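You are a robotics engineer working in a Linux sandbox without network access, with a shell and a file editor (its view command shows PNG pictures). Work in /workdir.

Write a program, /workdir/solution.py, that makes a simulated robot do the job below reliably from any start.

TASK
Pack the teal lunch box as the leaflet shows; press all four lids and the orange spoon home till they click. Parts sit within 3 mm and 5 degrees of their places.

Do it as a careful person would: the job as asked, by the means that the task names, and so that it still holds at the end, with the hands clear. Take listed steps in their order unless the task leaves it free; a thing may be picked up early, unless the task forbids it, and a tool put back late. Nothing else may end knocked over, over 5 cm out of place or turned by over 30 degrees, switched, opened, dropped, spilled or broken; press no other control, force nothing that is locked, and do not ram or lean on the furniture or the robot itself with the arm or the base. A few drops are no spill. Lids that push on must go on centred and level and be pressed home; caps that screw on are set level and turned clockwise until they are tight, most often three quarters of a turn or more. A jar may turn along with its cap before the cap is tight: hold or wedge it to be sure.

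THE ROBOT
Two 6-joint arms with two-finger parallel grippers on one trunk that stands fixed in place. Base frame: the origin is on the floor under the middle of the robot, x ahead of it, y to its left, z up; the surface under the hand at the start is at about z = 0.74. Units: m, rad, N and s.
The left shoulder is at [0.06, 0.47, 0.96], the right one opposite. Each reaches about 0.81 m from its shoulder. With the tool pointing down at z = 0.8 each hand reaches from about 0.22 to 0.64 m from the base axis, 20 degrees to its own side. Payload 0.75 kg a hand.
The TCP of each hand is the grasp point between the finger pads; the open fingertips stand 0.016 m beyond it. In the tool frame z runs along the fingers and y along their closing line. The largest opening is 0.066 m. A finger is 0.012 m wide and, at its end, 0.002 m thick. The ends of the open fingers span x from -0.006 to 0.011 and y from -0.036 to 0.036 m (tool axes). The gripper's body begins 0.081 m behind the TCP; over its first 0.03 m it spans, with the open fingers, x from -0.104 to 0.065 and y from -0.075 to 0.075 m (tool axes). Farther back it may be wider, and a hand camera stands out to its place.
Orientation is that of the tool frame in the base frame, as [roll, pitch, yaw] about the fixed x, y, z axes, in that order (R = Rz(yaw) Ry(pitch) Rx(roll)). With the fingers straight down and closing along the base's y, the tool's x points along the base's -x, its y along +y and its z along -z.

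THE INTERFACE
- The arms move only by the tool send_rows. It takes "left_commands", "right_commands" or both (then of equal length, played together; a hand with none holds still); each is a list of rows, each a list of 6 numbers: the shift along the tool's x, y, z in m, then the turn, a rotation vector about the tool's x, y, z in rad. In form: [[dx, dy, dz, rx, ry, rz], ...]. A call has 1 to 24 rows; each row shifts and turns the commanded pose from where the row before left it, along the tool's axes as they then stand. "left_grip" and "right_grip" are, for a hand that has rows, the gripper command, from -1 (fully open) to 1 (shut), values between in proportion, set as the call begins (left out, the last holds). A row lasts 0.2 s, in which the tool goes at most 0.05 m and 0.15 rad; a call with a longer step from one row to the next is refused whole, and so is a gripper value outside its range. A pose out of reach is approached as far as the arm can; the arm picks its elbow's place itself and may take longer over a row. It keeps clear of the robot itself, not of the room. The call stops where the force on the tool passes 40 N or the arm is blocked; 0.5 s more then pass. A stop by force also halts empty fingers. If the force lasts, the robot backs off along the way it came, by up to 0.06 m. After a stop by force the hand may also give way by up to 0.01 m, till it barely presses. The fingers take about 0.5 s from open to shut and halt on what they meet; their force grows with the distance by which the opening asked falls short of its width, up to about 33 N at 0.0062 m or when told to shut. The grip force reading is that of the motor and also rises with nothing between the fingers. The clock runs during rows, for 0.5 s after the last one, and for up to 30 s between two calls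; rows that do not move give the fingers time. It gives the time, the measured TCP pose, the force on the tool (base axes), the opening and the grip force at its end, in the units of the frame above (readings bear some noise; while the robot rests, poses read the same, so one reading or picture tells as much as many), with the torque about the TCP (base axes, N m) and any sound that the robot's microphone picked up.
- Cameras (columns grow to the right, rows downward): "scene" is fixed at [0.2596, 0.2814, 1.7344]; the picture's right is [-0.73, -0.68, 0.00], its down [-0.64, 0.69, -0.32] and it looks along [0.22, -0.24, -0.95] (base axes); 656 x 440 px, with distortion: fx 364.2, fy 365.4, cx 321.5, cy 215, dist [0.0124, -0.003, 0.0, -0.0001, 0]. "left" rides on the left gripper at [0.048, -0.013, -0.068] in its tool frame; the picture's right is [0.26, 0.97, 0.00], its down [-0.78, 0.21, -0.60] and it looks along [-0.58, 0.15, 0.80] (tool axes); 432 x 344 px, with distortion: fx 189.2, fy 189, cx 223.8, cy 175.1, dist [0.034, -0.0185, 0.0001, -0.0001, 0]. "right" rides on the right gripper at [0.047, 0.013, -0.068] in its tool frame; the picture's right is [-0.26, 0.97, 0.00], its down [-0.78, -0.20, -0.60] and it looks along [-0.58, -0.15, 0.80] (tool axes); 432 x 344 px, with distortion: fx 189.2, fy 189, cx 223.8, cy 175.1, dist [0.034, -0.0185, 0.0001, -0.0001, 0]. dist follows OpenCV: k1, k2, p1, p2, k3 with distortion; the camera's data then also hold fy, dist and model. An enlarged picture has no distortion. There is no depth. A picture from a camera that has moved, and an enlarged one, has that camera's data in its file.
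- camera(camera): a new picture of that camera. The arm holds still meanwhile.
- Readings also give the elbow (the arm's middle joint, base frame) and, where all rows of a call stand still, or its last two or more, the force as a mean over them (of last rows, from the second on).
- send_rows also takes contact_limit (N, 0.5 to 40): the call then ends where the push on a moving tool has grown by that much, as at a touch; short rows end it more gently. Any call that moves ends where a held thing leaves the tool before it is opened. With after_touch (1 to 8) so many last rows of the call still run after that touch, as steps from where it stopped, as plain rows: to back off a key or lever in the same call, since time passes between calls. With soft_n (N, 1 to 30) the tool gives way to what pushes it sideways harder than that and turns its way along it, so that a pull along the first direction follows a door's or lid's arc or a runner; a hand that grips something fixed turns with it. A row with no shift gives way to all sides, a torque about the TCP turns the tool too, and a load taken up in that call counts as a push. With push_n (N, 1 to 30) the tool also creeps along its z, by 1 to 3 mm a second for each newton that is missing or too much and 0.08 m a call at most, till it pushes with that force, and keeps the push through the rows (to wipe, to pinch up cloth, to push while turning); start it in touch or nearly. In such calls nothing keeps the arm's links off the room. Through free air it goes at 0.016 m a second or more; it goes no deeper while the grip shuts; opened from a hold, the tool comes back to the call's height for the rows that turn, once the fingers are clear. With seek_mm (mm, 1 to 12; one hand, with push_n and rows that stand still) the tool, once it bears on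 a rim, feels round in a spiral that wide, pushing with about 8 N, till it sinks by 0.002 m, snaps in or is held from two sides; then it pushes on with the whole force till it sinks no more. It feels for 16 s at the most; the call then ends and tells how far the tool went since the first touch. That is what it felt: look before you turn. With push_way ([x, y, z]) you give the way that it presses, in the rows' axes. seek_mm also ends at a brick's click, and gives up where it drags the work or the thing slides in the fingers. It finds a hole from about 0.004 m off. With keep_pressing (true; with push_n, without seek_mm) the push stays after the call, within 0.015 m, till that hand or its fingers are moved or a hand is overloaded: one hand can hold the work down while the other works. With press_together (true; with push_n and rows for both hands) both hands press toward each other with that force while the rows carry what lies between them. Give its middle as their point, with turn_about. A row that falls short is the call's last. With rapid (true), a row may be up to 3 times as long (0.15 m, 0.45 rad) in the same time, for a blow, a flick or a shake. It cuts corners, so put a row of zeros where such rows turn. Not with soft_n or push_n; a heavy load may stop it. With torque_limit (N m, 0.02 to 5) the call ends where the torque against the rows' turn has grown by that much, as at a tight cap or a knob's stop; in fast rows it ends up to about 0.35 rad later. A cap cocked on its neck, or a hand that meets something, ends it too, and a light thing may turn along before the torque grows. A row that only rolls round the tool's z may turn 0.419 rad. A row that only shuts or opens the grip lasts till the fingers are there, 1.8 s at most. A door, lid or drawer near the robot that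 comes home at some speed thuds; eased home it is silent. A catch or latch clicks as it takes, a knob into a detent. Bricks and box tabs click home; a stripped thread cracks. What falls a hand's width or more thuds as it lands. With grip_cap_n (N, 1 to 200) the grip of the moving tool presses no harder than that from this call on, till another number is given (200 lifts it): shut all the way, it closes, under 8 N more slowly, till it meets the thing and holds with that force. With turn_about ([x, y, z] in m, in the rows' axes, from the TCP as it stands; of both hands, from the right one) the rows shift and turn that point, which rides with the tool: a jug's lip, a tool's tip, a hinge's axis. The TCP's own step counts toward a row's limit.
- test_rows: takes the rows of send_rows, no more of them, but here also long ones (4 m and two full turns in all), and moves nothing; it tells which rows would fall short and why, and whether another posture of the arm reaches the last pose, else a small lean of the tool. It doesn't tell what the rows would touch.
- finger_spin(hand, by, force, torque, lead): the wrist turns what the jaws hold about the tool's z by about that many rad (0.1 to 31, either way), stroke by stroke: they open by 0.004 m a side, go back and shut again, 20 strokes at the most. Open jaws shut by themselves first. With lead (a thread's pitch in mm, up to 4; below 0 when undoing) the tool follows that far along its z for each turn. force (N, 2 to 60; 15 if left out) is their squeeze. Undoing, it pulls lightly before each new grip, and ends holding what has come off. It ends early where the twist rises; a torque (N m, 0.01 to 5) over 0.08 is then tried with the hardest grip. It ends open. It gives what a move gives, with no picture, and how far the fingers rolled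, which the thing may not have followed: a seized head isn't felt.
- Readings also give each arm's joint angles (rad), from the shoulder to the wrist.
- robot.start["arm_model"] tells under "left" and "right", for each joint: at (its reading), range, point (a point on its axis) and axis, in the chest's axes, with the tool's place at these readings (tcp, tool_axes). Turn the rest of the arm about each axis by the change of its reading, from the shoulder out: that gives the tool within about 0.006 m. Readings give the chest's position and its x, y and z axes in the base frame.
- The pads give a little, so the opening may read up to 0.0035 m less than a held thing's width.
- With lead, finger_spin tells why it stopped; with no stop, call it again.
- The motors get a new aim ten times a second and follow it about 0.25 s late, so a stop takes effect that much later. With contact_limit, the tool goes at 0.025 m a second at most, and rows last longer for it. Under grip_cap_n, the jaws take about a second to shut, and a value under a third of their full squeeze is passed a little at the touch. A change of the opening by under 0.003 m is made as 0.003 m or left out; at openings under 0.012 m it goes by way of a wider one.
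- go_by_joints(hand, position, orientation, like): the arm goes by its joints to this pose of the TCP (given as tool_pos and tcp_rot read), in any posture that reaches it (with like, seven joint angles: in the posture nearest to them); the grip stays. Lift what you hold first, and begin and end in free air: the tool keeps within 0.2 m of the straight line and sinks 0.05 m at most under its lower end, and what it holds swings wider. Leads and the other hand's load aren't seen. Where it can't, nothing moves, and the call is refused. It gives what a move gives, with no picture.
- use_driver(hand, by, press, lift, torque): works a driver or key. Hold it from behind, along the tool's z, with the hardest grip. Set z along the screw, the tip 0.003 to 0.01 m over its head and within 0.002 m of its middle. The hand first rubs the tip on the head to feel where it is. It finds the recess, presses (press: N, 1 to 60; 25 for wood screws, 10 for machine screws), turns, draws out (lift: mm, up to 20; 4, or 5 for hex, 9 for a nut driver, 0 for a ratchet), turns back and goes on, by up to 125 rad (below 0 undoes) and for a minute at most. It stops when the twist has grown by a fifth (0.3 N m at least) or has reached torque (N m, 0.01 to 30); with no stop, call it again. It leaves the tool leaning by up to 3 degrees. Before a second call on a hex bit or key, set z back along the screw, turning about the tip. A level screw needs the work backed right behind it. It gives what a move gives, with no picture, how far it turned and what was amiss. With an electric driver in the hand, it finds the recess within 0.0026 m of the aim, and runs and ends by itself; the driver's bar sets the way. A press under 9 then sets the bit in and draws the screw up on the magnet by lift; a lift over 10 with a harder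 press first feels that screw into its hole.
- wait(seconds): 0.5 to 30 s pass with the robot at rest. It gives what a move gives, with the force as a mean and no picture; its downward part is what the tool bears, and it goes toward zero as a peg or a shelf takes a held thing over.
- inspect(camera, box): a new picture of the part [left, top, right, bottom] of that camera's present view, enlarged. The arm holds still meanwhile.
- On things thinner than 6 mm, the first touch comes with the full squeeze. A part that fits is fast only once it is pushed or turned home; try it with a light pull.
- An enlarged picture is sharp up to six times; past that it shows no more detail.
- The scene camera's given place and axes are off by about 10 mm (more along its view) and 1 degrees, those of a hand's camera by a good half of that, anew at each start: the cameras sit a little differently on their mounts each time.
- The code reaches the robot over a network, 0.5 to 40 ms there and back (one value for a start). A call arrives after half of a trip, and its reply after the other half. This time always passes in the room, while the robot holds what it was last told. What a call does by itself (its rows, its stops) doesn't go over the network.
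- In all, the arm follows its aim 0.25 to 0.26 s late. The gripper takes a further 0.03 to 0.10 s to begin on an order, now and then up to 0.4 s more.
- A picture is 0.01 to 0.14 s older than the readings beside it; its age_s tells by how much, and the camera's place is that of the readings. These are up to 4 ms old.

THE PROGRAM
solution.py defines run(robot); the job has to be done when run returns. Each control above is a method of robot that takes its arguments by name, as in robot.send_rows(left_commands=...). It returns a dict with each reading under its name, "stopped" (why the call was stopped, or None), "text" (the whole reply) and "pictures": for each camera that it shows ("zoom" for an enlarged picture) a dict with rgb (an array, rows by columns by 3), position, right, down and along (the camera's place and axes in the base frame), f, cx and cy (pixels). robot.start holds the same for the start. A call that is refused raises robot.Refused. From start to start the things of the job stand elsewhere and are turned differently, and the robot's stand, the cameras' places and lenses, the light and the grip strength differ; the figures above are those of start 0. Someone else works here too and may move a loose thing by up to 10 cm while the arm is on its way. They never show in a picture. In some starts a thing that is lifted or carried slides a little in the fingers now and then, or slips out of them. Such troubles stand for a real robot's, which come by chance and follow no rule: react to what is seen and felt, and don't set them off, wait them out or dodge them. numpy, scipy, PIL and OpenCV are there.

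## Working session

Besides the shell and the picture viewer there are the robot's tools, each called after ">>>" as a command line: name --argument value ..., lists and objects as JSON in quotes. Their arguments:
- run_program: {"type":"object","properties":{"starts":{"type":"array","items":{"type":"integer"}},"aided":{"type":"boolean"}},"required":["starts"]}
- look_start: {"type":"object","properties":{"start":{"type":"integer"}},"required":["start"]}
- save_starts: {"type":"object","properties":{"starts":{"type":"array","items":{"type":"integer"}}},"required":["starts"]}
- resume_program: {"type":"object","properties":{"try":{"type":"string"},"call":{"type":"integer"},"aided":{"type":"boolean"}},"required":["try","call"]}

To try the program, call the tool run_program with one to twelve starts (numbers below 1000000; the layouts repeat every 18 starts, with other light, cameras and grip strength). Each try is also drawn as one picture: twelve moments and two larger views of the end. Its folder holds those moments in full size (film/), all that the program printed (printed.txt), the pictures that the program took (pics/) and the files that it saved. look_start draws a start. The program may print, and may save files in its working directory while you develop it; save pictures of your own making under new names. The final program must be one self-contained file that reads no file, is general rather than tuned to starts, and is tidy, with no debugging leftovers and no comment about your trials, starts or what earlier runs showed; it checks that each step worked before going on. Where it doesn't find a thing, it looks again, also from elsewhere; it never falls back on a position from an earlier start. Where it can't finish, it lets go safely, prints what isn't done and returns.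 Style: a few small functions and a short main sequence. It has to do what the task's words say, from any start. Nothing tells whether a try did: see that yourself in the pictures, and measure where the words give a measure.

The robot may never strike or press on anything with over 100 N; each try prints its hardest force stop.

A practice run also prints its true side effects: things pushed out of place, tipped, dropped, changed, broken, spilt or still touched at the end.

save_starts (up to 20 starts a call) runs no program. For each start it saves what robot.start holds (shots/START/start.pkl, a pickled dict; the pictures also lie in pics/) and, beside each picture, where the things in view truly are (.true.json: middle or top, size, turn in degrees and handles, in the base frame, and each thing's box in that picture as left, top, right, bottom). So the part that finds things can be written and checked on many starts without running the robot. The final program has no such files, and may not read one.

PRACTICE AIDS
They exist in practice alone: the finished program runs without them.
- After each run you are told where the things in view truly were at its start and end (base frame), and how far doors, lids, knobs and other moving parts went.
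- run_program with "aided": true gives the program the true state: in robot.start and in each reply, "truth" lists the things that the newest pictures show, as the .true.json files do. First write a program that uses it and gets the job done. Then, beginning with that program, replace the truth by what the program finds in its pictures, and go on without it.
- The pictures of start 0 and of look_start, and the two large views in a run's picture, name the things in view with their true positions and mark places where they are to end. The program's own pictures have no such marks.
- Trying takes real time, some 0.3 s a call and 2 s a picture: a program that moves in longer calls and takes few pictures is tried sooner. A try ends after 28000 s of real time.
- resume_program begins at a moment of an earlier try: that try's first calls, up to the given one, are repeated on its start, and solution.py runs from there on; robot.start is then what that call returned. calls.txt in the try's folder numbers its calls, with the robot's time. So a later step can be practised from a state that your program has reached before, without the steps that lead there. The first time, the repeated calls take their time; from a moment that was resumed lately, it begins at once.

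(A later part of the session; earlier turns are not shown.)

```bash
cd /workdir; ls; wc -l src/*.py dev/*.py; cat src/10_basics.py src/20_shapes.py
```

```text
__pycache__
dev
mk
p
pics
runs
shots
solution.py
src
start0
   103 src/10_basics.py
   143 src/20_shapes.py
   211 src/30_vision.py
   185 src/40_arm.py
    97 src/50_bench.py
    10 dev/a1.py
    10 dev/a2.py
    20 dev/e1.py
    28 dev/e2.py
    57 dev/e3.py
    34 dev/e4.py
    30 dev/e5.py
    23 dev/e6.py
    19 dev/e7.py
   106 dev/explib.py
    17 dev/g1.py
    25 dev/g10.py
    10 dev/g2.py
    21 dev/g3.py
    21 dev/g4.py
    19 dev/g5.py
    13 dev/g6.py
    30 dev/g7.py
    20 dev/g8.py
    41 dev/g9.py
     6 dev/k.py
    29 dev/leaf.py
   112 dev/old_arm.py
    55 dev/old_basics.py
    23 dev/old_colour.py
   196 dev/old_vision.py
    22 dev/ortho.py
    21 dev/rec.py
    20 dev/sheet.py
    45 dev/t1.py
    67 dev/v.py
    19 dev/w.py
  1908 total
"""Packs the teal lunch box as its leaflet shows.

The hand cameras fit the outlines of known shapes to their pictures. This keeps one map of all things and tells where
each hand truly is in it. One hand fetches a part and puts it in while the other one watches.
"""
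from collections import namedtuple
from itertools import product

import cv2
import numpy as np
from scipy.spatial import ConvexHull
from scipy.spatial.transform import Rotation

MM = 0.001
DEG = np.pi / 180
TABLE = 0.74
inv = np.linalg.inv
norm = np.linalg.norm


class Trouble(Exception):
    """A step did not work."""


# ---------------------------------------------------------------- poses

def turn(vector):
    return cv2.Rodrigues(np.array(vector, float))[0]


def about_x(angle):
    return turn((angle, 0, 0))


def about_y(angle):
    return turn((0, angle, 0))


def about_z(angle):
    return turn((0, 0, angle))


def pose(position=(0, 0, 0), rotation=np.eye(3)):
    matrix = np.eye(4)
    matrix[:3, :3], matrix[:3, 3] = rotation, position
    return matrix


def flat(x, y, z, yaw=0.0):
    return pose((x, y, z), about_z(yaw))


def raised(matrix, height):
    return pose((0, 0, height)) @ matrix


def yaw_of(matrix):
    return np.arctan2(matrix[1, 0] - matrix[0, 1], matrix[0, 0] + matrix[1, 1])


def wrap(angle, period=2 * np.pi):
    return (angle + period / 2) % period - period / 2


def apply(matrix, points):
    return np.asarray(points) @ matrix[:3, :3].T + matrix[:3, 3]


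def offset(a, b):
    """Shift and turn, in the outer axes, that lead from pose a to pose b."""
    return np.concatenate([b[:3, 3] - a[:3, 3], Rotation.from_matrix(b[:3, :3] @ a[:3, :3].T).as_rotvec()])


def moved(a, step):
    return pose(a[:3, 3] + step[:3], turn(step[3:]) @ a[:3, :3])


def spread(*values):
    """Three lengths in mm and three angles in degrees, in m and rad."""
    return np.array(values, float) * np.repeat([MM, DEG], 3)


def grid(reaches, steps):
    """Points about the origin, so far along each axis and so far apart."""
    axes = [np.arange(-(reach // step), reach // step + 1) * step for reach, step in np.broadcast(reaches, steps)]
    return np.stack(np.meshgrid(*axes), -1).reshape(-1, len(axes))


class Frame:
    """A pose, in the room or in a parent frame."""

    def __init__(self, local, parent=None):
        self.local, self.parent = local, parent

    @property
    def pose(self):
        return self.local if self.parent is None else self.parent.pose @ self.local

    def chain(self):
        return [self] + (self.parent.chain() if self.parent else [])

    def attach(self, parent):
        self.local, self.parent = (inv(parent.pose) @ self.pose if parent else self.pose), parent


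# ---------------------------------------------------------------- shapes, in mm from the middle of a thing's foot

class Piece:
    """A convex solid. If it has a colour, its outline is looked for; below the height floor it is too vague to measure by."""

    def __init__(self, points, colour=None, solid=True, floor=-np.inf):
        self.points, self.colour, self.floor = np.vstack(points) * MM, colour, floor * MM
        self.middle = (self.points.min(0) + self.points.max(0)) / 2
        self.radius = norm(self.points - self.middle, axis=1).max()
        self.planes = np.unique(ConvexHull(self.points).equations.round(7), axis=0) if solid else None

    def corners(self, pixels):
        return cv2.convexHull(pixels.astype(np.float32), returnPoints=False)[:, 0]

    def hides(self, eye, points):
        rays = points - eye
        hidden = norm(np.cross(rays, self.middle - eye), axis=1) < self.radius * norm(rays, axis=1)
        normals = self.planes[:, :3]
        slope = rays[hidden] @ normals.T + 1e-12
        crossing = -(normals @ eye + self.planes[:, 3] + 0.3 * MM) / slope
        hidden[hidden] = np.where(slope < 0, crossing, 0).max(1) < np.where(slope > 0, crossing, 1).min(1).clip(max=1)
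        return hidden


class Line(Piece):
    """A closed edge, with its colour on the left as seen from above."""

    def __init__(self, points, colour):
        super().__init__(points, colour, solid=False)

    def corners(self, pixels):
        return np.arange(len(pixels))[::-1]


class Body(Frame):
    """A thing. It looks the same after a turn by period; if ends is 2, only details tell one end from the other."""

    def __init__(self, name, pieces, period=2 * np.pi, ends=1):
        super().__init__(np.eye(4))
        self.name, self.pieces, self.period, self.ends = name, pieces, period, ends
        self.points = np.vstack([piece.points for piece in pieces])
        self.radius = norm(self.points[:, :2], axis=1).max()


def circle(radius, z, x=0, y=0):
    angles = np.arange(48) * np.pi / 24
    return np.c_[x + radius * np.cos(angles), y + radius * np.sin(angles), np.full(48, z)]


def rounded(length, width, radius, z):
    angles = (np.arange(4)[:, None] + np.linspace(0, 1, 4)).ravel() * np.pi / 2
    centres = np.repeat([(1, 1), (-1, 1), (-1, -1), (1, -1)], 4, axis=0) * (length / 2 - radius, width / 2 - radius)
    return np.c_[centres + radius * np.c_[np.cos(angles), np.sin(angles)], np.full(16, z)]


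def slab(length, width, radius, *levels):
    """A rounded block; each level is a height and how far the sides stand in there."""
    return [rounded(length - 2 * inset, width - 2 * inset, max(radius - inset, 0.1), z) for z, inset in levels]


def lathe(*levels):
    return [circle(radius, z) for z, radius in levels]


def block(xs, ys, zs):
    return list(product(xs, ys, zs))


def box_shape():
    pieces = [Piece(slab(228, 158, 5.6, (1, 0), (57.8, 0.2)), "teal", solid=False, floor=15),
              Line(rounded(227.6, 157.6, 5.4, 57.8), "bright"), Line(rounded(222.4, 152.4, 2.8, 57.8)[::-1], "bright"),
              Piece(block((-111, 111), (-76, 76), (0, 4)))]
    for side in (1, -1):
        pieces += [Piece(block((111 * side, 114 * side), (-76, 76), (0, 57.8))),
                   Piece(block((-111, 111), (76 * side, 79 * side), (0, 57.8))),
                   Piece(block((107 * side, 111 * side), (8, 17), (4, 50))),
                   Piece(block((17.5 + 16 * side, 26.5 + 16 * side), (-76, -72), (4, 50)))]
    return pieces + [Line(circle(r, z, x, 45), "any") for x in (-70, 0, 70) for r, z in ((23.25, 4.3), (25.06, 8.1))]


def divider_shape(length, ribs=()):
    half = length / 2
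    top = [(-half, -1.5, 46), (half, -1.5, 46), (half, 1.5, 46), (-half, 1.5, 46)]
    return ([Piece(block((-half, half), (-1.5, 1.5), (0, 46)), "cream", floor=17), Line(top, "bright")]
            + [Piece(block((x - 1, x + 1), (-5.5, -1), (0, 39)), "any") for x in ribs])


def box_lid_shape():
    clips = [block((30 * end, 38 * end), (-50 + 6.2 * side, -50 + 9 * side), (9, 18.5)) for end in (1, -1) for side in (1, -1)]
    return [Piece(slab(232, 162, 7.7, (6, 0.5), (6.5, 0), (8.5, 0), (9, 0.5)), "teal"),
            Piece(slab(221, 151, 3, (0, 0), (6, 0))),
            Piece(slab(90, 15, 2, (9, 0), (25, 0), (26.4, 0.6), (27, 2)), "cream"),
            Piece(block((-50, -47), (-60, -40), (9, 17)), "cream")] + [Piece(clip, "cream") for clip in clips]


def spoon_shape():
    bowl = np.vstack(lathe((0, 4), (1.5, 8.5), (4, 12.5), (7.5, 15.3), (10.5, 16))) * (21 / 16, 1, 1) + (45.5, 0, 0)
    return [Piece(block((-66.5, 26), (-6, 6), (0, 10)), "orange"), Piece(bowl, "orange")]


def pot_shape(colour):
    return [Piece(lathe((0, 21.2), (1.2, 22.4), (39.3, 25), (40, 24.4)), colour)]


def pot_lid_shape(colour):
    return [Piece(lathe((0, 28.5), (10, 28.5), (11, 27.5)), colour)]


def burrito_shape():
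    """Only the upper part of the foil looks silver: the rest mirrors what lies around."""
    def roll(height, *levels):
        half = np.vstack(lathe(*levels))[:, [2, 0, 1]] + (0, 0, height)
        return [half, half * (-1, 1, 1)]
    return [Piece(roll(18, (43, 18), (49.5, 15.5), (52, 11.5))), Piece(roll(22, (43, 15.5), (48, 13), (50, 9)), "foil", solid=False)]


def ice_shape():
    return [Piece(slab(72, 20, 3, (0, 3), (0.9, 0.9), (3, 0), (42, 0), (44.1, 0.9), (45, 3)), "blue")]


def mandarin_shape():
    return [Piece(lathe(*zip((0, 2, 6, 12, 18, 25, 31, 35, 37), (12, 18, 22.6, 24.85, 25, 24.2, 21.5, 16, 10))), "orange")]


def tray_shape(width, colour):
    return [Piece(slab(width, 350, 14, (1, 0), (9, 0)), colour, solid=False), Piece(slab(width, 350, 14, (0, 0), (4, 0)))]


def finger_section(side, behind):
    """The corners of a finger so far behind its tip, in the tool's axes and with the fingers shut."""
    return block((-1.04 - 0.34 * behind, 8.6 + 0.206 * behind),
                 (side * (0.1 + 0.088 * behind), side * (1.6 + 0.43 * behind)), [16 - behind])


def finger_shape(side):
    return [Piece(finger_section(side, 0) + finger_section(side, 34), "dark"),
            Piece(block((-15, 18), (side * 1, side * 19), [-16]) + block((-33, 30), (side * 2, side * 28), (-34, -66)))]


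def palm_shape():
    return [Piece(block((-104, 65), (-75, 75), (-130, -81))), Piece(block((-45, 45), (-45, 45), (-260, -130)))]
```

```bash
cd /workdir; cat src/30_vision.py
```

```text
# ---------------------------------------------------------------- fitting shapes to pictures

HUES = {  # each colour's range, as a stretch in the plane of warmth and greenness
    "green": (0.2 + 0.55j, 0.95 + 0.68j), "red": (0.85 - 0.28j, 2.1 - 0.4j), "yellow": (1.35 + 0.45j, 2.6 + 0.95j),
    "orange": (1.35 + 0.14j, 2.6 + 0.3j), "wood": (0.6 + 0.08j, 1.1 + 0.15j), "foil": (0.02j, 0.3 + 0.05j),
}
FOIL_GRAIN = 2 * MM  # how ragged the edge of crumpled foil looks
DETAILS = ("bright", "any")  # edges that show only in some light

Outline = namedtuple("Outline", "body piece points normals grain")


def likeness(rgb, colour):
    """A measure that is higher by one or more on a thing of this colour than beside it."""
    red, green, blue = np.moveaxis(np.log(rgb + 8), -1, 0)
    if colour == "bright":
        return 8 * green
    if colour == "dark":
        return -3 * np.maximum(red, np.maximum(green, blue))
    if colour == "teal":
        return 4.5 * np.minimum(green - red, 0.6)
    if colour == "blue":
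        return 5 * np.minimum(blue - green, 0.4)
    if colour == "cream":
        return 2.5 * red + 5 * np.minimum(red - blue, 0.45)
    start, end = HUES[colour]
    hue = red - blue + 1j * (green - (red + blue) / 2) - start
    return -2 * np.log(np.abs(hue - (hue / (end - start)).real.clip(0, 1) * (end - start)) + 0.15)


class Picture:
    """An undistorted picture and the frame of the camera that took it."""

    def __init__(self, data, camera):
        self.rgb = cv2.GaussianBlur(data["rgb"].astype(np.float32), (0, 0), 0.7)
        self.f, self.centre, self.camera = data["f"], np.array([data["cx"], data["cy"]]), camera
        self.size = np.array(self.rgb.shape[1::-1])
        self.maps = {}

    def project(self, points):
        local = apply(inv(self.camera.pose), points)
        depth = np.maximum(local[..., 2], 5 * MM)
        return local[..., :2] / depth[..., None] * self.f + self.centre, depth

    def contains(self, pixels):
        return ((pixels > 3) & (pixels < self.size - 4)).all(-1)

    def likeness(self, colour, x, y):
        if colour not in self.maps:
            self.maps[colour] = likeness(self.rgb, colour).astype(np.float32).ravel()
        column, row = (np.clip(value + 0.5, 0, size - 1).astype(np.int32) for value, size in zip((x, y), self.size))
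        return self.maps[colour].take(row * self.size[0] + column)


def outline(picture, body, piece, spacing):
    """Points along a piece's outline, in the body's frame, with their outward normals in the picture."""
    pixels, depth = picture.project(apply(body.pose, piece.points))
    first = piece.corners(pixels)
    second = np.roll(first, -1)
    steps = pixels[second] - pixels[first]
    lengths = np.minimum(norm(steps, axis=1), 3000) * (np.minimum(depth[first], depth[second]) > 5 * MM) + 1e-9
    ends = np.cumsum(lengths)
    along = np.arange(spacing / 2, ends[-1], spacing)
    side = np.searchsorted(ends, along)
    a, b, share = first[side], second[side], 1 - (ends[side] - along) / lengths[side]
    share = (share * depth[a] / (share * depth[a] + (1 - share) * depth[b]))[:, None]
    normals = steps[side][:, ::-1] * (1, -1) / norm(steps[side], axis=1)[:, None]
    grain = max(1, FOIL_GRAIN * picture.f / depth.mean()) if piece.colour == "foil" else 1
    return Outline(body, piece, (1 - share) * piece.points[a] + share * piece.points[b], normals, grain)


def trace(picture, bodies, scene, fine=False, spacing=5, crop=True):
    """The outlines of bodies, as far as the scene leaves them in sight."""
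    lines = [outline(picture, body, piece, spacing) for body in bodies for piece in body.pieces
             if piece.colour and (fine or piece.colour not in DETAILS)]
    world = np.vstack([np.zeros((0, 3))] + [apply(line.body.pose, line.points) for line in lines])
    seen = picture.contains(picture.project(world)[0]) | (not crop)
    for body in scene:
        back = inv(body.pose)
        eye, local = apply(back, picture.camera.pose[:3, 3]), apply(back, world)
        for piece in body.pieces:
            if piece.planes is not None:
                seen[seen] = ~piece.hides(eye, local[seen])
    traced = []
    for line, keep in zip(lines, np.split(seen, np.cumsum([len(line.points) for line in lines]))):
        keep = keep & ((line.points[:, 2] > line.piece.floor) | (not fine))
        if keep.any():
            traced.append(line._replace(points=line.points[keep], normals=line.normals[keep]))
    return traced


def contrast(picture, lines, shifts, margin, count):
    """For each shift of the lines, the share of about count of their points that lie within margin of a fitting edge."""
    back = inv(picture.camera.pose)
    every = max(1, sum(len(line.points) for line in lines) // count)
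    total, used, first = np.zeros(len(shifts)), 0, 0
    for line in lines:
        points, normals = line.points[first::every], line.normals[first::every].astype(np.float32)
        first = (first - len(line.points)) % every
        local = apply(back @ line.body.pose, points).astype(np.float32)
        x, y, z = (a[:, None] + b for a, b in zip((shifts @ back[:3, :3].T).astype(np.float32).T, local.T))
        scale = np.float32(picture.f) / np.maximum(z, 0.02)
        x, y = x * scale + np.float32(picture.centre[0]), y * scale + np.float32(picture.centre[1])
        dx, dy = normals.T * np.float32(margin * line.grain)
        inside, outside = (picture.likeness(line.piece.colour, x + k * dx, y + k * dy) for k in (-1, 1))
        total, used = total + np.clip(inside - outside, -0.3, 1).sum(1), used + len(points)
    return total / max(used, 1)


def best_shifts(picture, lines, shifts, margin):
    """The shifts that lay the lines best on the picture, with their scores, best first."""
    shifts = shifts[np.argsort(-contrast(picture, lines, shifts, margin, 12 + 2 * len(lines)))[:60 + len(shifts) // 30]]
    scores = (contrast(picture, lines, shifts, margin, 150) + 0.3 * contrast(picture, lines, shifts, margin / 2, 150)) / 1.3
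    order = np.argsort(-scores)
    return shifts[order], scores[order]


def find_edges(picture, line, reach):
    """For each point of a line, the likeliest edge within reach pixels across it, and how clear that is (0 to 1)."""
    pixels, normals = picture.project(apply(line.body.pose, line.points))[0], line.normals * line.grain
    steps = np.arange(-reach - 3, reach + 3.1, 0.5)
    ray = pixels[:, None] + steps[:, None] * normals[:, None]
    profile = sum(cv2.remap(picture.rgb, (ray + aside * normals[:, None, ::-1] * (1, -1)).astype(np.float32), None,
                            cv2.INTER_LINEAR, borderMode=cv2.BORDER_REPLICATE) for aside in (-1.5, 0, 1.5)) / 3
    slope = norm(profile[:, 8:-4] - profile[:, 4:-8], axis=2) / (profile[:, 6:-6].max(2) + 40)
    fall = np.ones_like(slope)
    if line.piece.colour != "any":
        like = likeness(profile, line.piece.colour)
        fall = np.clip(like[:, 2:-10] - like[:, 10:-2], 0, 1)
        if line.piece.colour == "foil":
            slope = np.maximum(like[:, 4:-8] - like[:, 8:-4], 0) / 6
    clarity = np.minimum(slope / 0.1, 1) * np.clip(2 * fall - 0.3, 0, 1)
    peak = np.pad((slope[:, 1:-1] >= slope[:, :-2]) & (slope[:, 1:-1] > slope[:, 2:]), ((0, 0), (1, 1)))
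    score = peak * fall * np.sqrt(slope) * np.exp(-0.5 * (steps[6:-6] / reach) ** 2)
    row, best = np.arange(len(pixels)), score.argmax(1).clip(1, None)
    low, top, high = (slope[row, best + k] for k in (-1, 0, 1))
    shift = steps[6 + best] + 0.25 * np.clip((high - low) / np.maximum(2 * top - low - high, 1e-6), -1, 1)
    return pixels + normals * shift[:, None], clarity[row, best] * peak[row, best] * (clarity[row, best] > 0.3)


def misses(picture, line, edges):
    """How many pixels a line's points lie outside their edges, and how that changes as they shift and turn about the origin."""
    world, normals = apply(line.body.pose, line.points), line.normals / line.grain
    pixels, depth = picture.project(world)
    slope = np.c_[normals * picture.f, -((pixels - picture.centre) * normals).sum(1)] / depth[:, None]
    slope = slope @ picture.camera.pose[:3, :3].T
    return ((pixels - edges) * normals).sum(1), np.c_[slope, np.cross(world, slope)]


def lever(frame):
    """The shift and turn about the origin that a small step of a frame amounts to."""
    axes = frame.parent.pose[:3, :3] if frame.parent else np.eye(3)
    return np.block([[axes, np.cross(frame.pose[:3, 3], axes, axis=0)], [np.zeros((3, 3)), axes]])


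class Match:
    """How a body's outline agrees with pictures."""

    def __init__(self):
        self.hits = self.count = self.merit = 0

    def add(self, good, detail):
        self.merit += good.sum() - 0.5 * (~good).sum()
        if not detail:
            self.hits, self.count = self.hits + good.sum(), self.count + len(good)

    @property
    def share(self):
        return self.hits / (self.count + 4)


class Guess:
    """Frames that may be moved, each with how far off its present pose may be."""

    def __init__(self, spreads):
        self.frames, self.poses = list(spreads), [frame.local for frame in spreads]
        self.stiffness = np.maximum(np.concatenate(list(spreads.values())), 1e-7) ** -2

    def offsets(self):
        return np.concatenate([offset(first, frame.local) for first, frame in zip(self.poses, self.frames)])

    def undo(self, frames=None):
        for frame, first in zip(self.frames, self.poses):
            if frames is None or frame in frames:
                frame.local = first


def fit(pictures, bodies, scene, guess, reaches=(6, 4, 2, 2)):
    """Moves the frames of a guess till the bodies fit the pictures, and tells how well each body then matches."""
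    frames = guess.frames
    for reach in reaches:
        sights = [(picture, line, *find_edges(picture, line, reach))
                  for picture in pictures for line in trace(picture, bodies, scene, fine=reach < 4)]
        for scale in (0.6 * reach, 0.3 * reach):
            hessian, gradient = np.diag(guess.stiffness), guess.stiffness * guess.offsets()
            levers = [lever(frame) for frame in frames]
            for picture, line, edges, clarity in sights:
                miss, slope = misses(picture, line, edges)
                weighted = slope.T * clarity / (1 + (miss / scale) ** 2) ** 2 / max(1, scale) ** 2
                seen, seeing = line.body.chain(), picture.camera.chain()
                effect = np.hstack([((frame in seen) - (frame in seeing)) * matrix for frame, matrix in zip(frames, levers)])
                hessian += effect.T @ (weighted @ slope) @ effect
                gradient += effect.T @ (weighted @ miss)
            for frame, step in zip(frames, np.linalg.solve(hessian, -gradient).reshape(-1, 6)):
                frame.local = moved(frame.local, step)
    matches = {body: Match() for body in bodies}
    for picture, line, edges, clarity in sights:
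        matches[line.body].add((np.abs(misses(picture, line, edges)[0]) < 1.3) & (clarity > 0), line.piece.colour in DETAILS)
    return matches
```

```bash
cd /workdir; cat src/40_arm.py src/50_bench.py
```

```text
# ---------------------------------------------------------------- arms and hands

class Arm:
    """Kinematics of one arm, and moves that allow for the sag and the friction of its joints. Poses are as read."""

    STIFFNESS = np.array([43, 230, 180, 12, 60, 10])

    def __init__(self, robot, side):
        self.robot, self.side, self.sign = robot, side, 1 if side == "right" else -1
        model = robot.start["arm_model"][side]
        shoulder, elbow, wrist = np.array(model["point"])[[1, 3, 5]]
        self.shoulder = shoulder + robot.start["chest position"]
        self.upper, self.fore, self.length = norm(elbow - shoulder), norm(wrist - elbow), norm(model["tcp"] - wrist)
        self.bend = np.arctan2(norm((elbow - shoulder)[:2]), (elbow - shoulder)[2]) - model["at"][1]
        self.limits = np.delete(model["range"], 2, axis=0).T
        self.lead = np.array([[-5, -23, -5, -5, -13, -5], [5, 4, 19, 5, -2, 5]]) * 1e-3  # of a falling and a rising joint's aim
        self.note(robot.start)
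        self.command = self.read

    def note(self, reply):
        """Takes the joint angles from both kinds of reading."""
        joints = np.delete(reply[self.side + "_joint angles"], 2)
        tool = pose(reply[self.side + "_tool_pos"], Rotation.from_euler("xyz", reply[self.side + "_tcp_rot"]).as_matrix())
        weights = np.repeat([3, 0.6], 3)
        slopes = self.jacobian(joints) * weights[:, None]
        self.q = joints + np.linalg.solve(slopes.T @ slopes + np.eye(6), slopes.T @ (weights * offset(self.forward(joints), tool)))
        self.read, self.reply, self.width = self.forward(self.q), reply, reply[self.side + "_grip_width"]

    def forward(self, q):
        base = about_z(self.sign * q[0])
        upper, fore = base @ about_y(q[1] + self.bend), base @ about_y(q[1] + q[2])
        tool = fore @ about_z(self.sign * q[3]) @ about_y(q[4]) @ about_z(self.sign * q[5])
        return pose(self.shoulder + self.upper * upper[:, 2] + self.fore * fore[:, 2] + self.length * tool[:, 2], tool)

    def jacobian(self, q):
        return np.array([offset(self.forward(q), self.forward(q + step)) for step in 1e-5 * np.eye(6)]).T / 1e-5

    def solve(self, tool):
        """Joint angles for a tool pose, with the arm stretched toward it if it is too far."""
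        to_wrist = tool[:3, 3] - self.length * tool[:3, 2] - self.shoulder
        heading, distance = np.arctan2(to_wrist[1], to_wrist[0]), norm(to_wrist)
        slope = np.arctan2(norm(to_wrist[:2]), to_wrist[2])
        upper, fore = (np.arccos(min((a * a + distance ** 2 - b * b) / (2 * a * distance), 1))
                       for a, b in ((self.upper, self.fore), (self.fore, self.upper)))
        m = (about_z(heading) @ about_y(slope + fore)).T @ tool[:3, :3]
        return np.array([self.sign * heading, slope - upper - self.bend, upper + fore + self.bend,
                         self.sign * np.arctan2(m[1, 2], m[0, 2]), np.arccos(min(m[2, 2], 1)),
                         self.sign * np.arctan2(m[2, 1], -m[2, 0])])

    def slack(self, q):
        """How far the joints stay from their ends, from a stretched arm and from a straight wrist."""
        return min((q - self.limits[0]).min(), (self.limits[1] - q).min(), (q[2] - self.bend - 0.12) / 2, q[4] - 0.15)

    def nearest(self, tool):
        """Joint angles for a tool pose that is drawn toward the shoulder as far as it is out of reach."""
        inward = (self.shoulder - tool[:3, 3]) * (1, 1, 0)
        for share in np.arange(0, 0.3, 0.002):
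            q = self.solve(pose(share * inward) @ tool)
            if q[1] < self.limits[1, 1] - 0.015 and q[2] > self.bend + 0.14:
                break
        return q

    def way(self, start, goal, speed):
        """Joint angles, row by row, for a straight way on which the tool turns about the vertical as its wrist allows."""
        shift, change = goal[:3, 3] - start[:3, 3], goal[:3, :3] @ start[:3, :3].T
        short = yaw_of(change)
        tilt, ways = Rotation.from_matrix(about_z(-short) @ change).as_rotvec(), []
        for spin in (short, short - np.copysign(2 * np.pi, short))[:1 + (abs(short) > 0.05)]:
            count = int(max(norm(shift) / (0.2 * speed), (abs(spin) + norm(tilt)) / 0.11)) + 2
            shares = np.cumsum(np.r_[0.5, np.ones(count - 2), 0.5]) / (count - 1)
            ways.append([self.nearest(pose(start[:3, 3] + s * shift, about_z(s * spin) @ turn(s * tilt) @ start[:3, :3]))
                         for s in shares])
        return min(ways, key=lambda way: np.abs(np.diff([self.solve(start)] + way, axis=0)).sum())

    def send(self, aims, **options):
        """Commands these joint angles, row by row. Tells whether the arm got through them."""
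        rows = []
        for aim in aims:
            step = offset(self.command, self.forward(np.clip(aim, self.limits[0] + 0.004, self.limits[1] - 0.004)))
            parts = int(max(norm(step[:3]) / 0.049, norm(step[3:]) / 0.148)) + 1
            for _ in range(parts):
                rows.append((step.reshape(2, 3) @ self.command[:3, :3] / parts).ravel().tolist())
                self.command = moved(self.command, step / parts)
        for first in range(0, len(rows), 24):
            self.note(self.robot.send_rows(**{self.side + "_commands": rows[first:first + 24]}, **options))
            if self.reply["stopped"]:
                self.command = self.read
                return False
        return True

    def follow(self, way):
        """Goes through these joint angles. Each joint's aim leads by what that joint last needed when it turned that way."""
        aims, last, sense, run = [self.solve(self.command)], self.q, np.zeros(6), np.zeros(6)
        for q in way:
            step = (q - last) * (np.abs(q - last) > 0.001)
            run = np.where(step * sense < 0, 0, run) + np.abs(step)
            last, sense = last + step, np.where(step != 0, np.sign(step), sense)
            aims.append(np.where(sense != 0, q + np.where(sense > 0, self.lead[1], self.lead[0]), aims[-1]))
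        if not self.send(aims[1:] + aims[-1:]):
            return False
        error = np.clip(way[-1] - self.q, -0.012, 0.012) * (run > 0.008)
        self.lead += 0.8 * error * np.array([sense < 0, sense > 0])
        return True

    def relax(self, **options):
        """Takes all strain off the tool where it stands."""
        self.send([self.q + self.lead.mean(0)] * 2, **options)


class Hand(Arm):
    """An arm with its gripper and camera. Poses are those of the map: the bias is what the readings lack."""

    OPENINGS = (0, 4, 15.8, 33.1, 50, 65.9), (1, 0.9, 0.5, 0, -0.5, -1)

    def __init__(self, robot, side):
        self.bias, self.doubt, self.tool = np.zeros(6), 1.0, Frame(np.eye(4))
        self.fingers, self.palm = [Body("finger", finger_shape(way)) for way in (1, -1)], Body("palm", palm_shape())
        for body in self.fingers + [self.palm]:
            body.parent = self.tool
        super().__init__(robot, side)
        self.lens = robot.start["pictures"][side]
        axes = Rotation.from_matrix(np.transpose([self.lens[key] for key in ("right", "down", "along")])).as_matrix()
        self.camera = Frame(inv(self.read) @ pose(self.lens["position"], axes), self.tool)
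        self.mount_known, self.load = False, None

    def note(self, reply):
        super().note(reply)
        step = offset(self.tool.local, moved(self.read, self.bias))
        self.doubt = min(1.0, self.doubt + norm(step[:3]) / 0.25 + norm(step[3:]) / 1.5)
        self.tool.local = moved(self.read, self.bias)
        for finger, way in zip(self.fingers, (1, -1)):
            finger.local = pose((0, way * self.width / 2, 0))

    def spread(self):
        """How far off the tool's pose may be after the way since it was last seen."""
        return spread(8, 8, 8, 1.8, 1.8, 1.8) * (0.03 + self.doubt)

    def trust(self):
        """Takes the tool's fitted pose as true."""
        self.bias, self.doubt = offset(self.read, self.tool.local), 0.0

    def joints(self, tool):
        return self.solve(moved(tool, -self.bias))

    def go(self, *goals, speed=0.2):
        stops = [self.read] + [moved(goal, -self.bias) for goal in goals]
        return self.follow([q for start, goal in zip(stops, stops[1:]) for q in self.way(start, goal, speed)])

    def grip(self, width, squeeze=200):
        order = float(np.interp(width / MM, *self.OPENINGS))
        self.send([self.solve(self.command)] * (4 if squeeze > 8 else 9), grip_cap_n=squeeze, **{self.side + "_grip": order})

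    def picture(self, points=None):
        """A picture of the whole view, or of the part of it that shows these points."""
        whole = Picture(self.lens, self.camera)
        size, middle = whole.size, whole.size / 2
        if points is not None:
            pixels = np.clip(whole.project(points)[0], 0, size)
            size = size * np.clip(((np.ptp(pixels, axis=0) + 10 + 24 * self.doubt) / size).max(), 0.25, 1)
            middle = np.clip((pixels.min(0) + pixels.max(0)) / 2, size / 2, whole.size - size / 2)
        box = np.round(np.r_[middle - size / 2, middle + size / 2]).astype(int).tolist()
        return Picture(self.robot.inspect(camera=self.side, box=box)["pictures"]["zoom"], self.camera)

    def view(self, spot, distance, elevation, bearing):
        """The tool pose from which the camera sees spot clear of the fingers, drawn toward the shoulder if need be."""
        eye = spot - distance * about_z(bearing) @ about_y(elevation)[:, 0]
        for _ in range(30):
            x, y, z = spot - eye
            rotation = about_z(np.arctan2(y, x)) @ about_y(np.pi / 2 + np.arctan2(-z, np.hypot(x, y)) + 17 * DEG)
            tool = pose(eye - rotation @ self.camera.local[:3, 3], rotation)
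            if self.slack(self.joints(tool)) > 0.15:
                break
            eye = eye + 0.04 * (self.shoulder + (0.2, 0, 0.15) - eye)
        return tool

    def find_mount(self, picture):
        """Finds from the empty fingers how the camera sits on the gripper."""
        guess, gripper = Guess({self.camera: spread(5, 5, 5, 0.4, 0.4, 0.4)}), self.fingers + [self.palm]
        shifts, _ = best_shifts(picture, trace(picture, self.fingers, gripper, spacing=2), grid([15 * MM] * 3, 1.2 * MM), 3)
        self.camera.local = pose(-shifts[0] @ self.tool.pose[:3, :3]) @ self.camera.local
        self.mount_known = min(match.share for match in fit([picture], self.fingers, gripper, guess).values()) > 0.55
        if not self.mount_known:
            guess.undo()


# ---------------------------------------------------------------- the map

class Relief:
    """How high the bodies, each widened by margin, stand around a spot."""

    CELL, SIZE = 0.5 * MM, 1300

    def __init__(self, bodies, middle, margin):
        self.corner, self.heights = middle[:2] - self.CELL * self.SIZE / 2, np.full((self.SIZE, self.SIZE), TABLE, np.float32)
        slices = []
        for points in (apply(body.pose, piece.points) for body in bodies for piece in body.pieces if piece.planes is not None):
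            slices += [(level, points[points[:, 2] > level - 0.6 * MM]) for level in np.unique(points[:, 2].round(3))]
        for level, points in sorted(slices, key=lambda entry: entry[0]):
            hull = cv2.convexHull(self.cells(points))
            cv2.fillConvexPoly(self.heights, hull, float(points[:, 2].min()))
            cv2.polylines(self.heights, [hull], True, float(points[:, 2].min()), max(1, round(2 * margin / self.CELL)))

    def cells(self, points):
        return np.round((points[..., :2] - self.corner) / self.CELL).astype(np.int32)

    def at(self, points):
        cells = self.cells(points).clip(0, self.SIZE - 1)
        return self.heights[cells[..., 1], cells[..., 0]]


class Bench:
    """The two hands, and the map of the things that they have found."""

    def __init__(self, robot):
        self.hands = self.left, self.right = Hand(robot, "left"), Hand(robot, "right")
        self.things = []

    def scene(self):
        return self.things + [body for hand in self.hands for body in hand.fingers + [hand.palm]]

    def standing(self, but=None):
        """The things that no hand holds, without one of them and what it carries."""
        return [thing for thing in self.things if not {but, self.left.tool, self.right.tool} & set(thing.chain())]

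    def align(self, hand, picture):
        """Shifts the tool's pose to where the standing things roughly fit its picture."""
        lines = trace(picture, self.standing(), self.scene())
        if lines:
            depth = np.median(np.concatenate([picture.project(apply(line.body.pose, line.points))[1] for line in lines]))
            shift, tilt = 2.2 * hand.spread()[[0, 3]]
            across, step = np.hypot(shift, tilt * depth), 3 * depth / picture.f
            shifts = grid((across, across, shift), (step, step, 0.02 * depth)) @ hand.camera.pose[:3, :3].T
            hand.tool.local = pose(-best_shifts(picture, lines, shifts, 3)[0][0]) @ hand.tool.local

    def adjust(self, pictures, loose=()):
        """Fits the map and the hands to pictures, given by hand. The loose things come with the doubt in their poses."""
        guess = Guess({**{thing: spread(1, 1, 0, 0, 0, 0.5) for thing in self.things}, **dict(loose),
                       **{hand.tool: hand.spread() for hand in pictures}})
        for hand, picture in pictures.items():
            self.align(hand, picture)
        matches = fit(pictures.values(), self.things, self.scene(), guess)
        if sum(match.hits for match in matches.values()) < 20 + 0.3 * sum(match.count for match in matches.values()):
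            guess.undo()
            return {thing: Match() for thing in self.things}
        guess.undo([thing for thing, match in matches.items() if match.share < 0.35])
        for hand in pictures:
            hand.trust()
        return matches

    def candidates(self, thing, picture, middle, reach):
        """The few poses, upright and within reach of middle, in which a thing's outline lies best on a picture."""
        step = max(2.5 * MM, 2.2 * picture.project(middle)[1] / picture.f)
        spots = middle[:2] + grid((reach, reach), step)
        spots = np.c_[spots, Relief(self.standing(but=thing), middle, 6 * MM).at(spots)]
        spots = spots[(spots[:, 2] < TABLE + 6 * MM) & picture.contains(picture.project(spots)[0])]
        trials, chosen = [], []
        for yaw in np.arange(0, thing.period / thing.ends, 1.5 * step / thing.radius) if len(spots) else ():
            thing.local = flat(*middle, yaw)
            shifts, scores = best_shifts(picture, trace(picture, [thing], [thing], spacing=3, crop=False), spots - middle, 2.5)
            trials += [(score, flat(*(middle + shift), yaw)) for shift, score in zip(shifts[:60], scores)]
        for score, place in sorted(trials, key=lambda trial: -trial[0])[:400]:
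            if score > 0.2 and len(chosen) < 4 and all(norm((place - other)[:3, 3]) > 12 * MM for other in chosen):
                chosen.append(place)
        return chosen

    def choose(self, thing, hand, picture, places):
        """Puts a thing into the map at that one of the places, and that way round, where it fits a picture best."""
        scene, results = self.scene() + [thing] * (thing not in self.things), []
        for place, end in product(places, range(thing.ends)):
            thing.local = place @ flat(0, 0, 0, end * np.pi)
            guess = Guess({thing: spread(8, 8, 0, 0, 0, 5), hand.tool: hand.spread()})
            match = fit([picture], [thing], scene, guess)[thing]
            if match.share > 0.55:
                results.append((match.merit, thing.local, hand.tool.local))
            guess.undo()
        if results:
            _, thing.local, hand.tool.local = max(results, key=lambda result: result[0])
            self.things += [thing] * (thing not in self.things)
            self.adjust({hand: picture})
        return bool(results)
```

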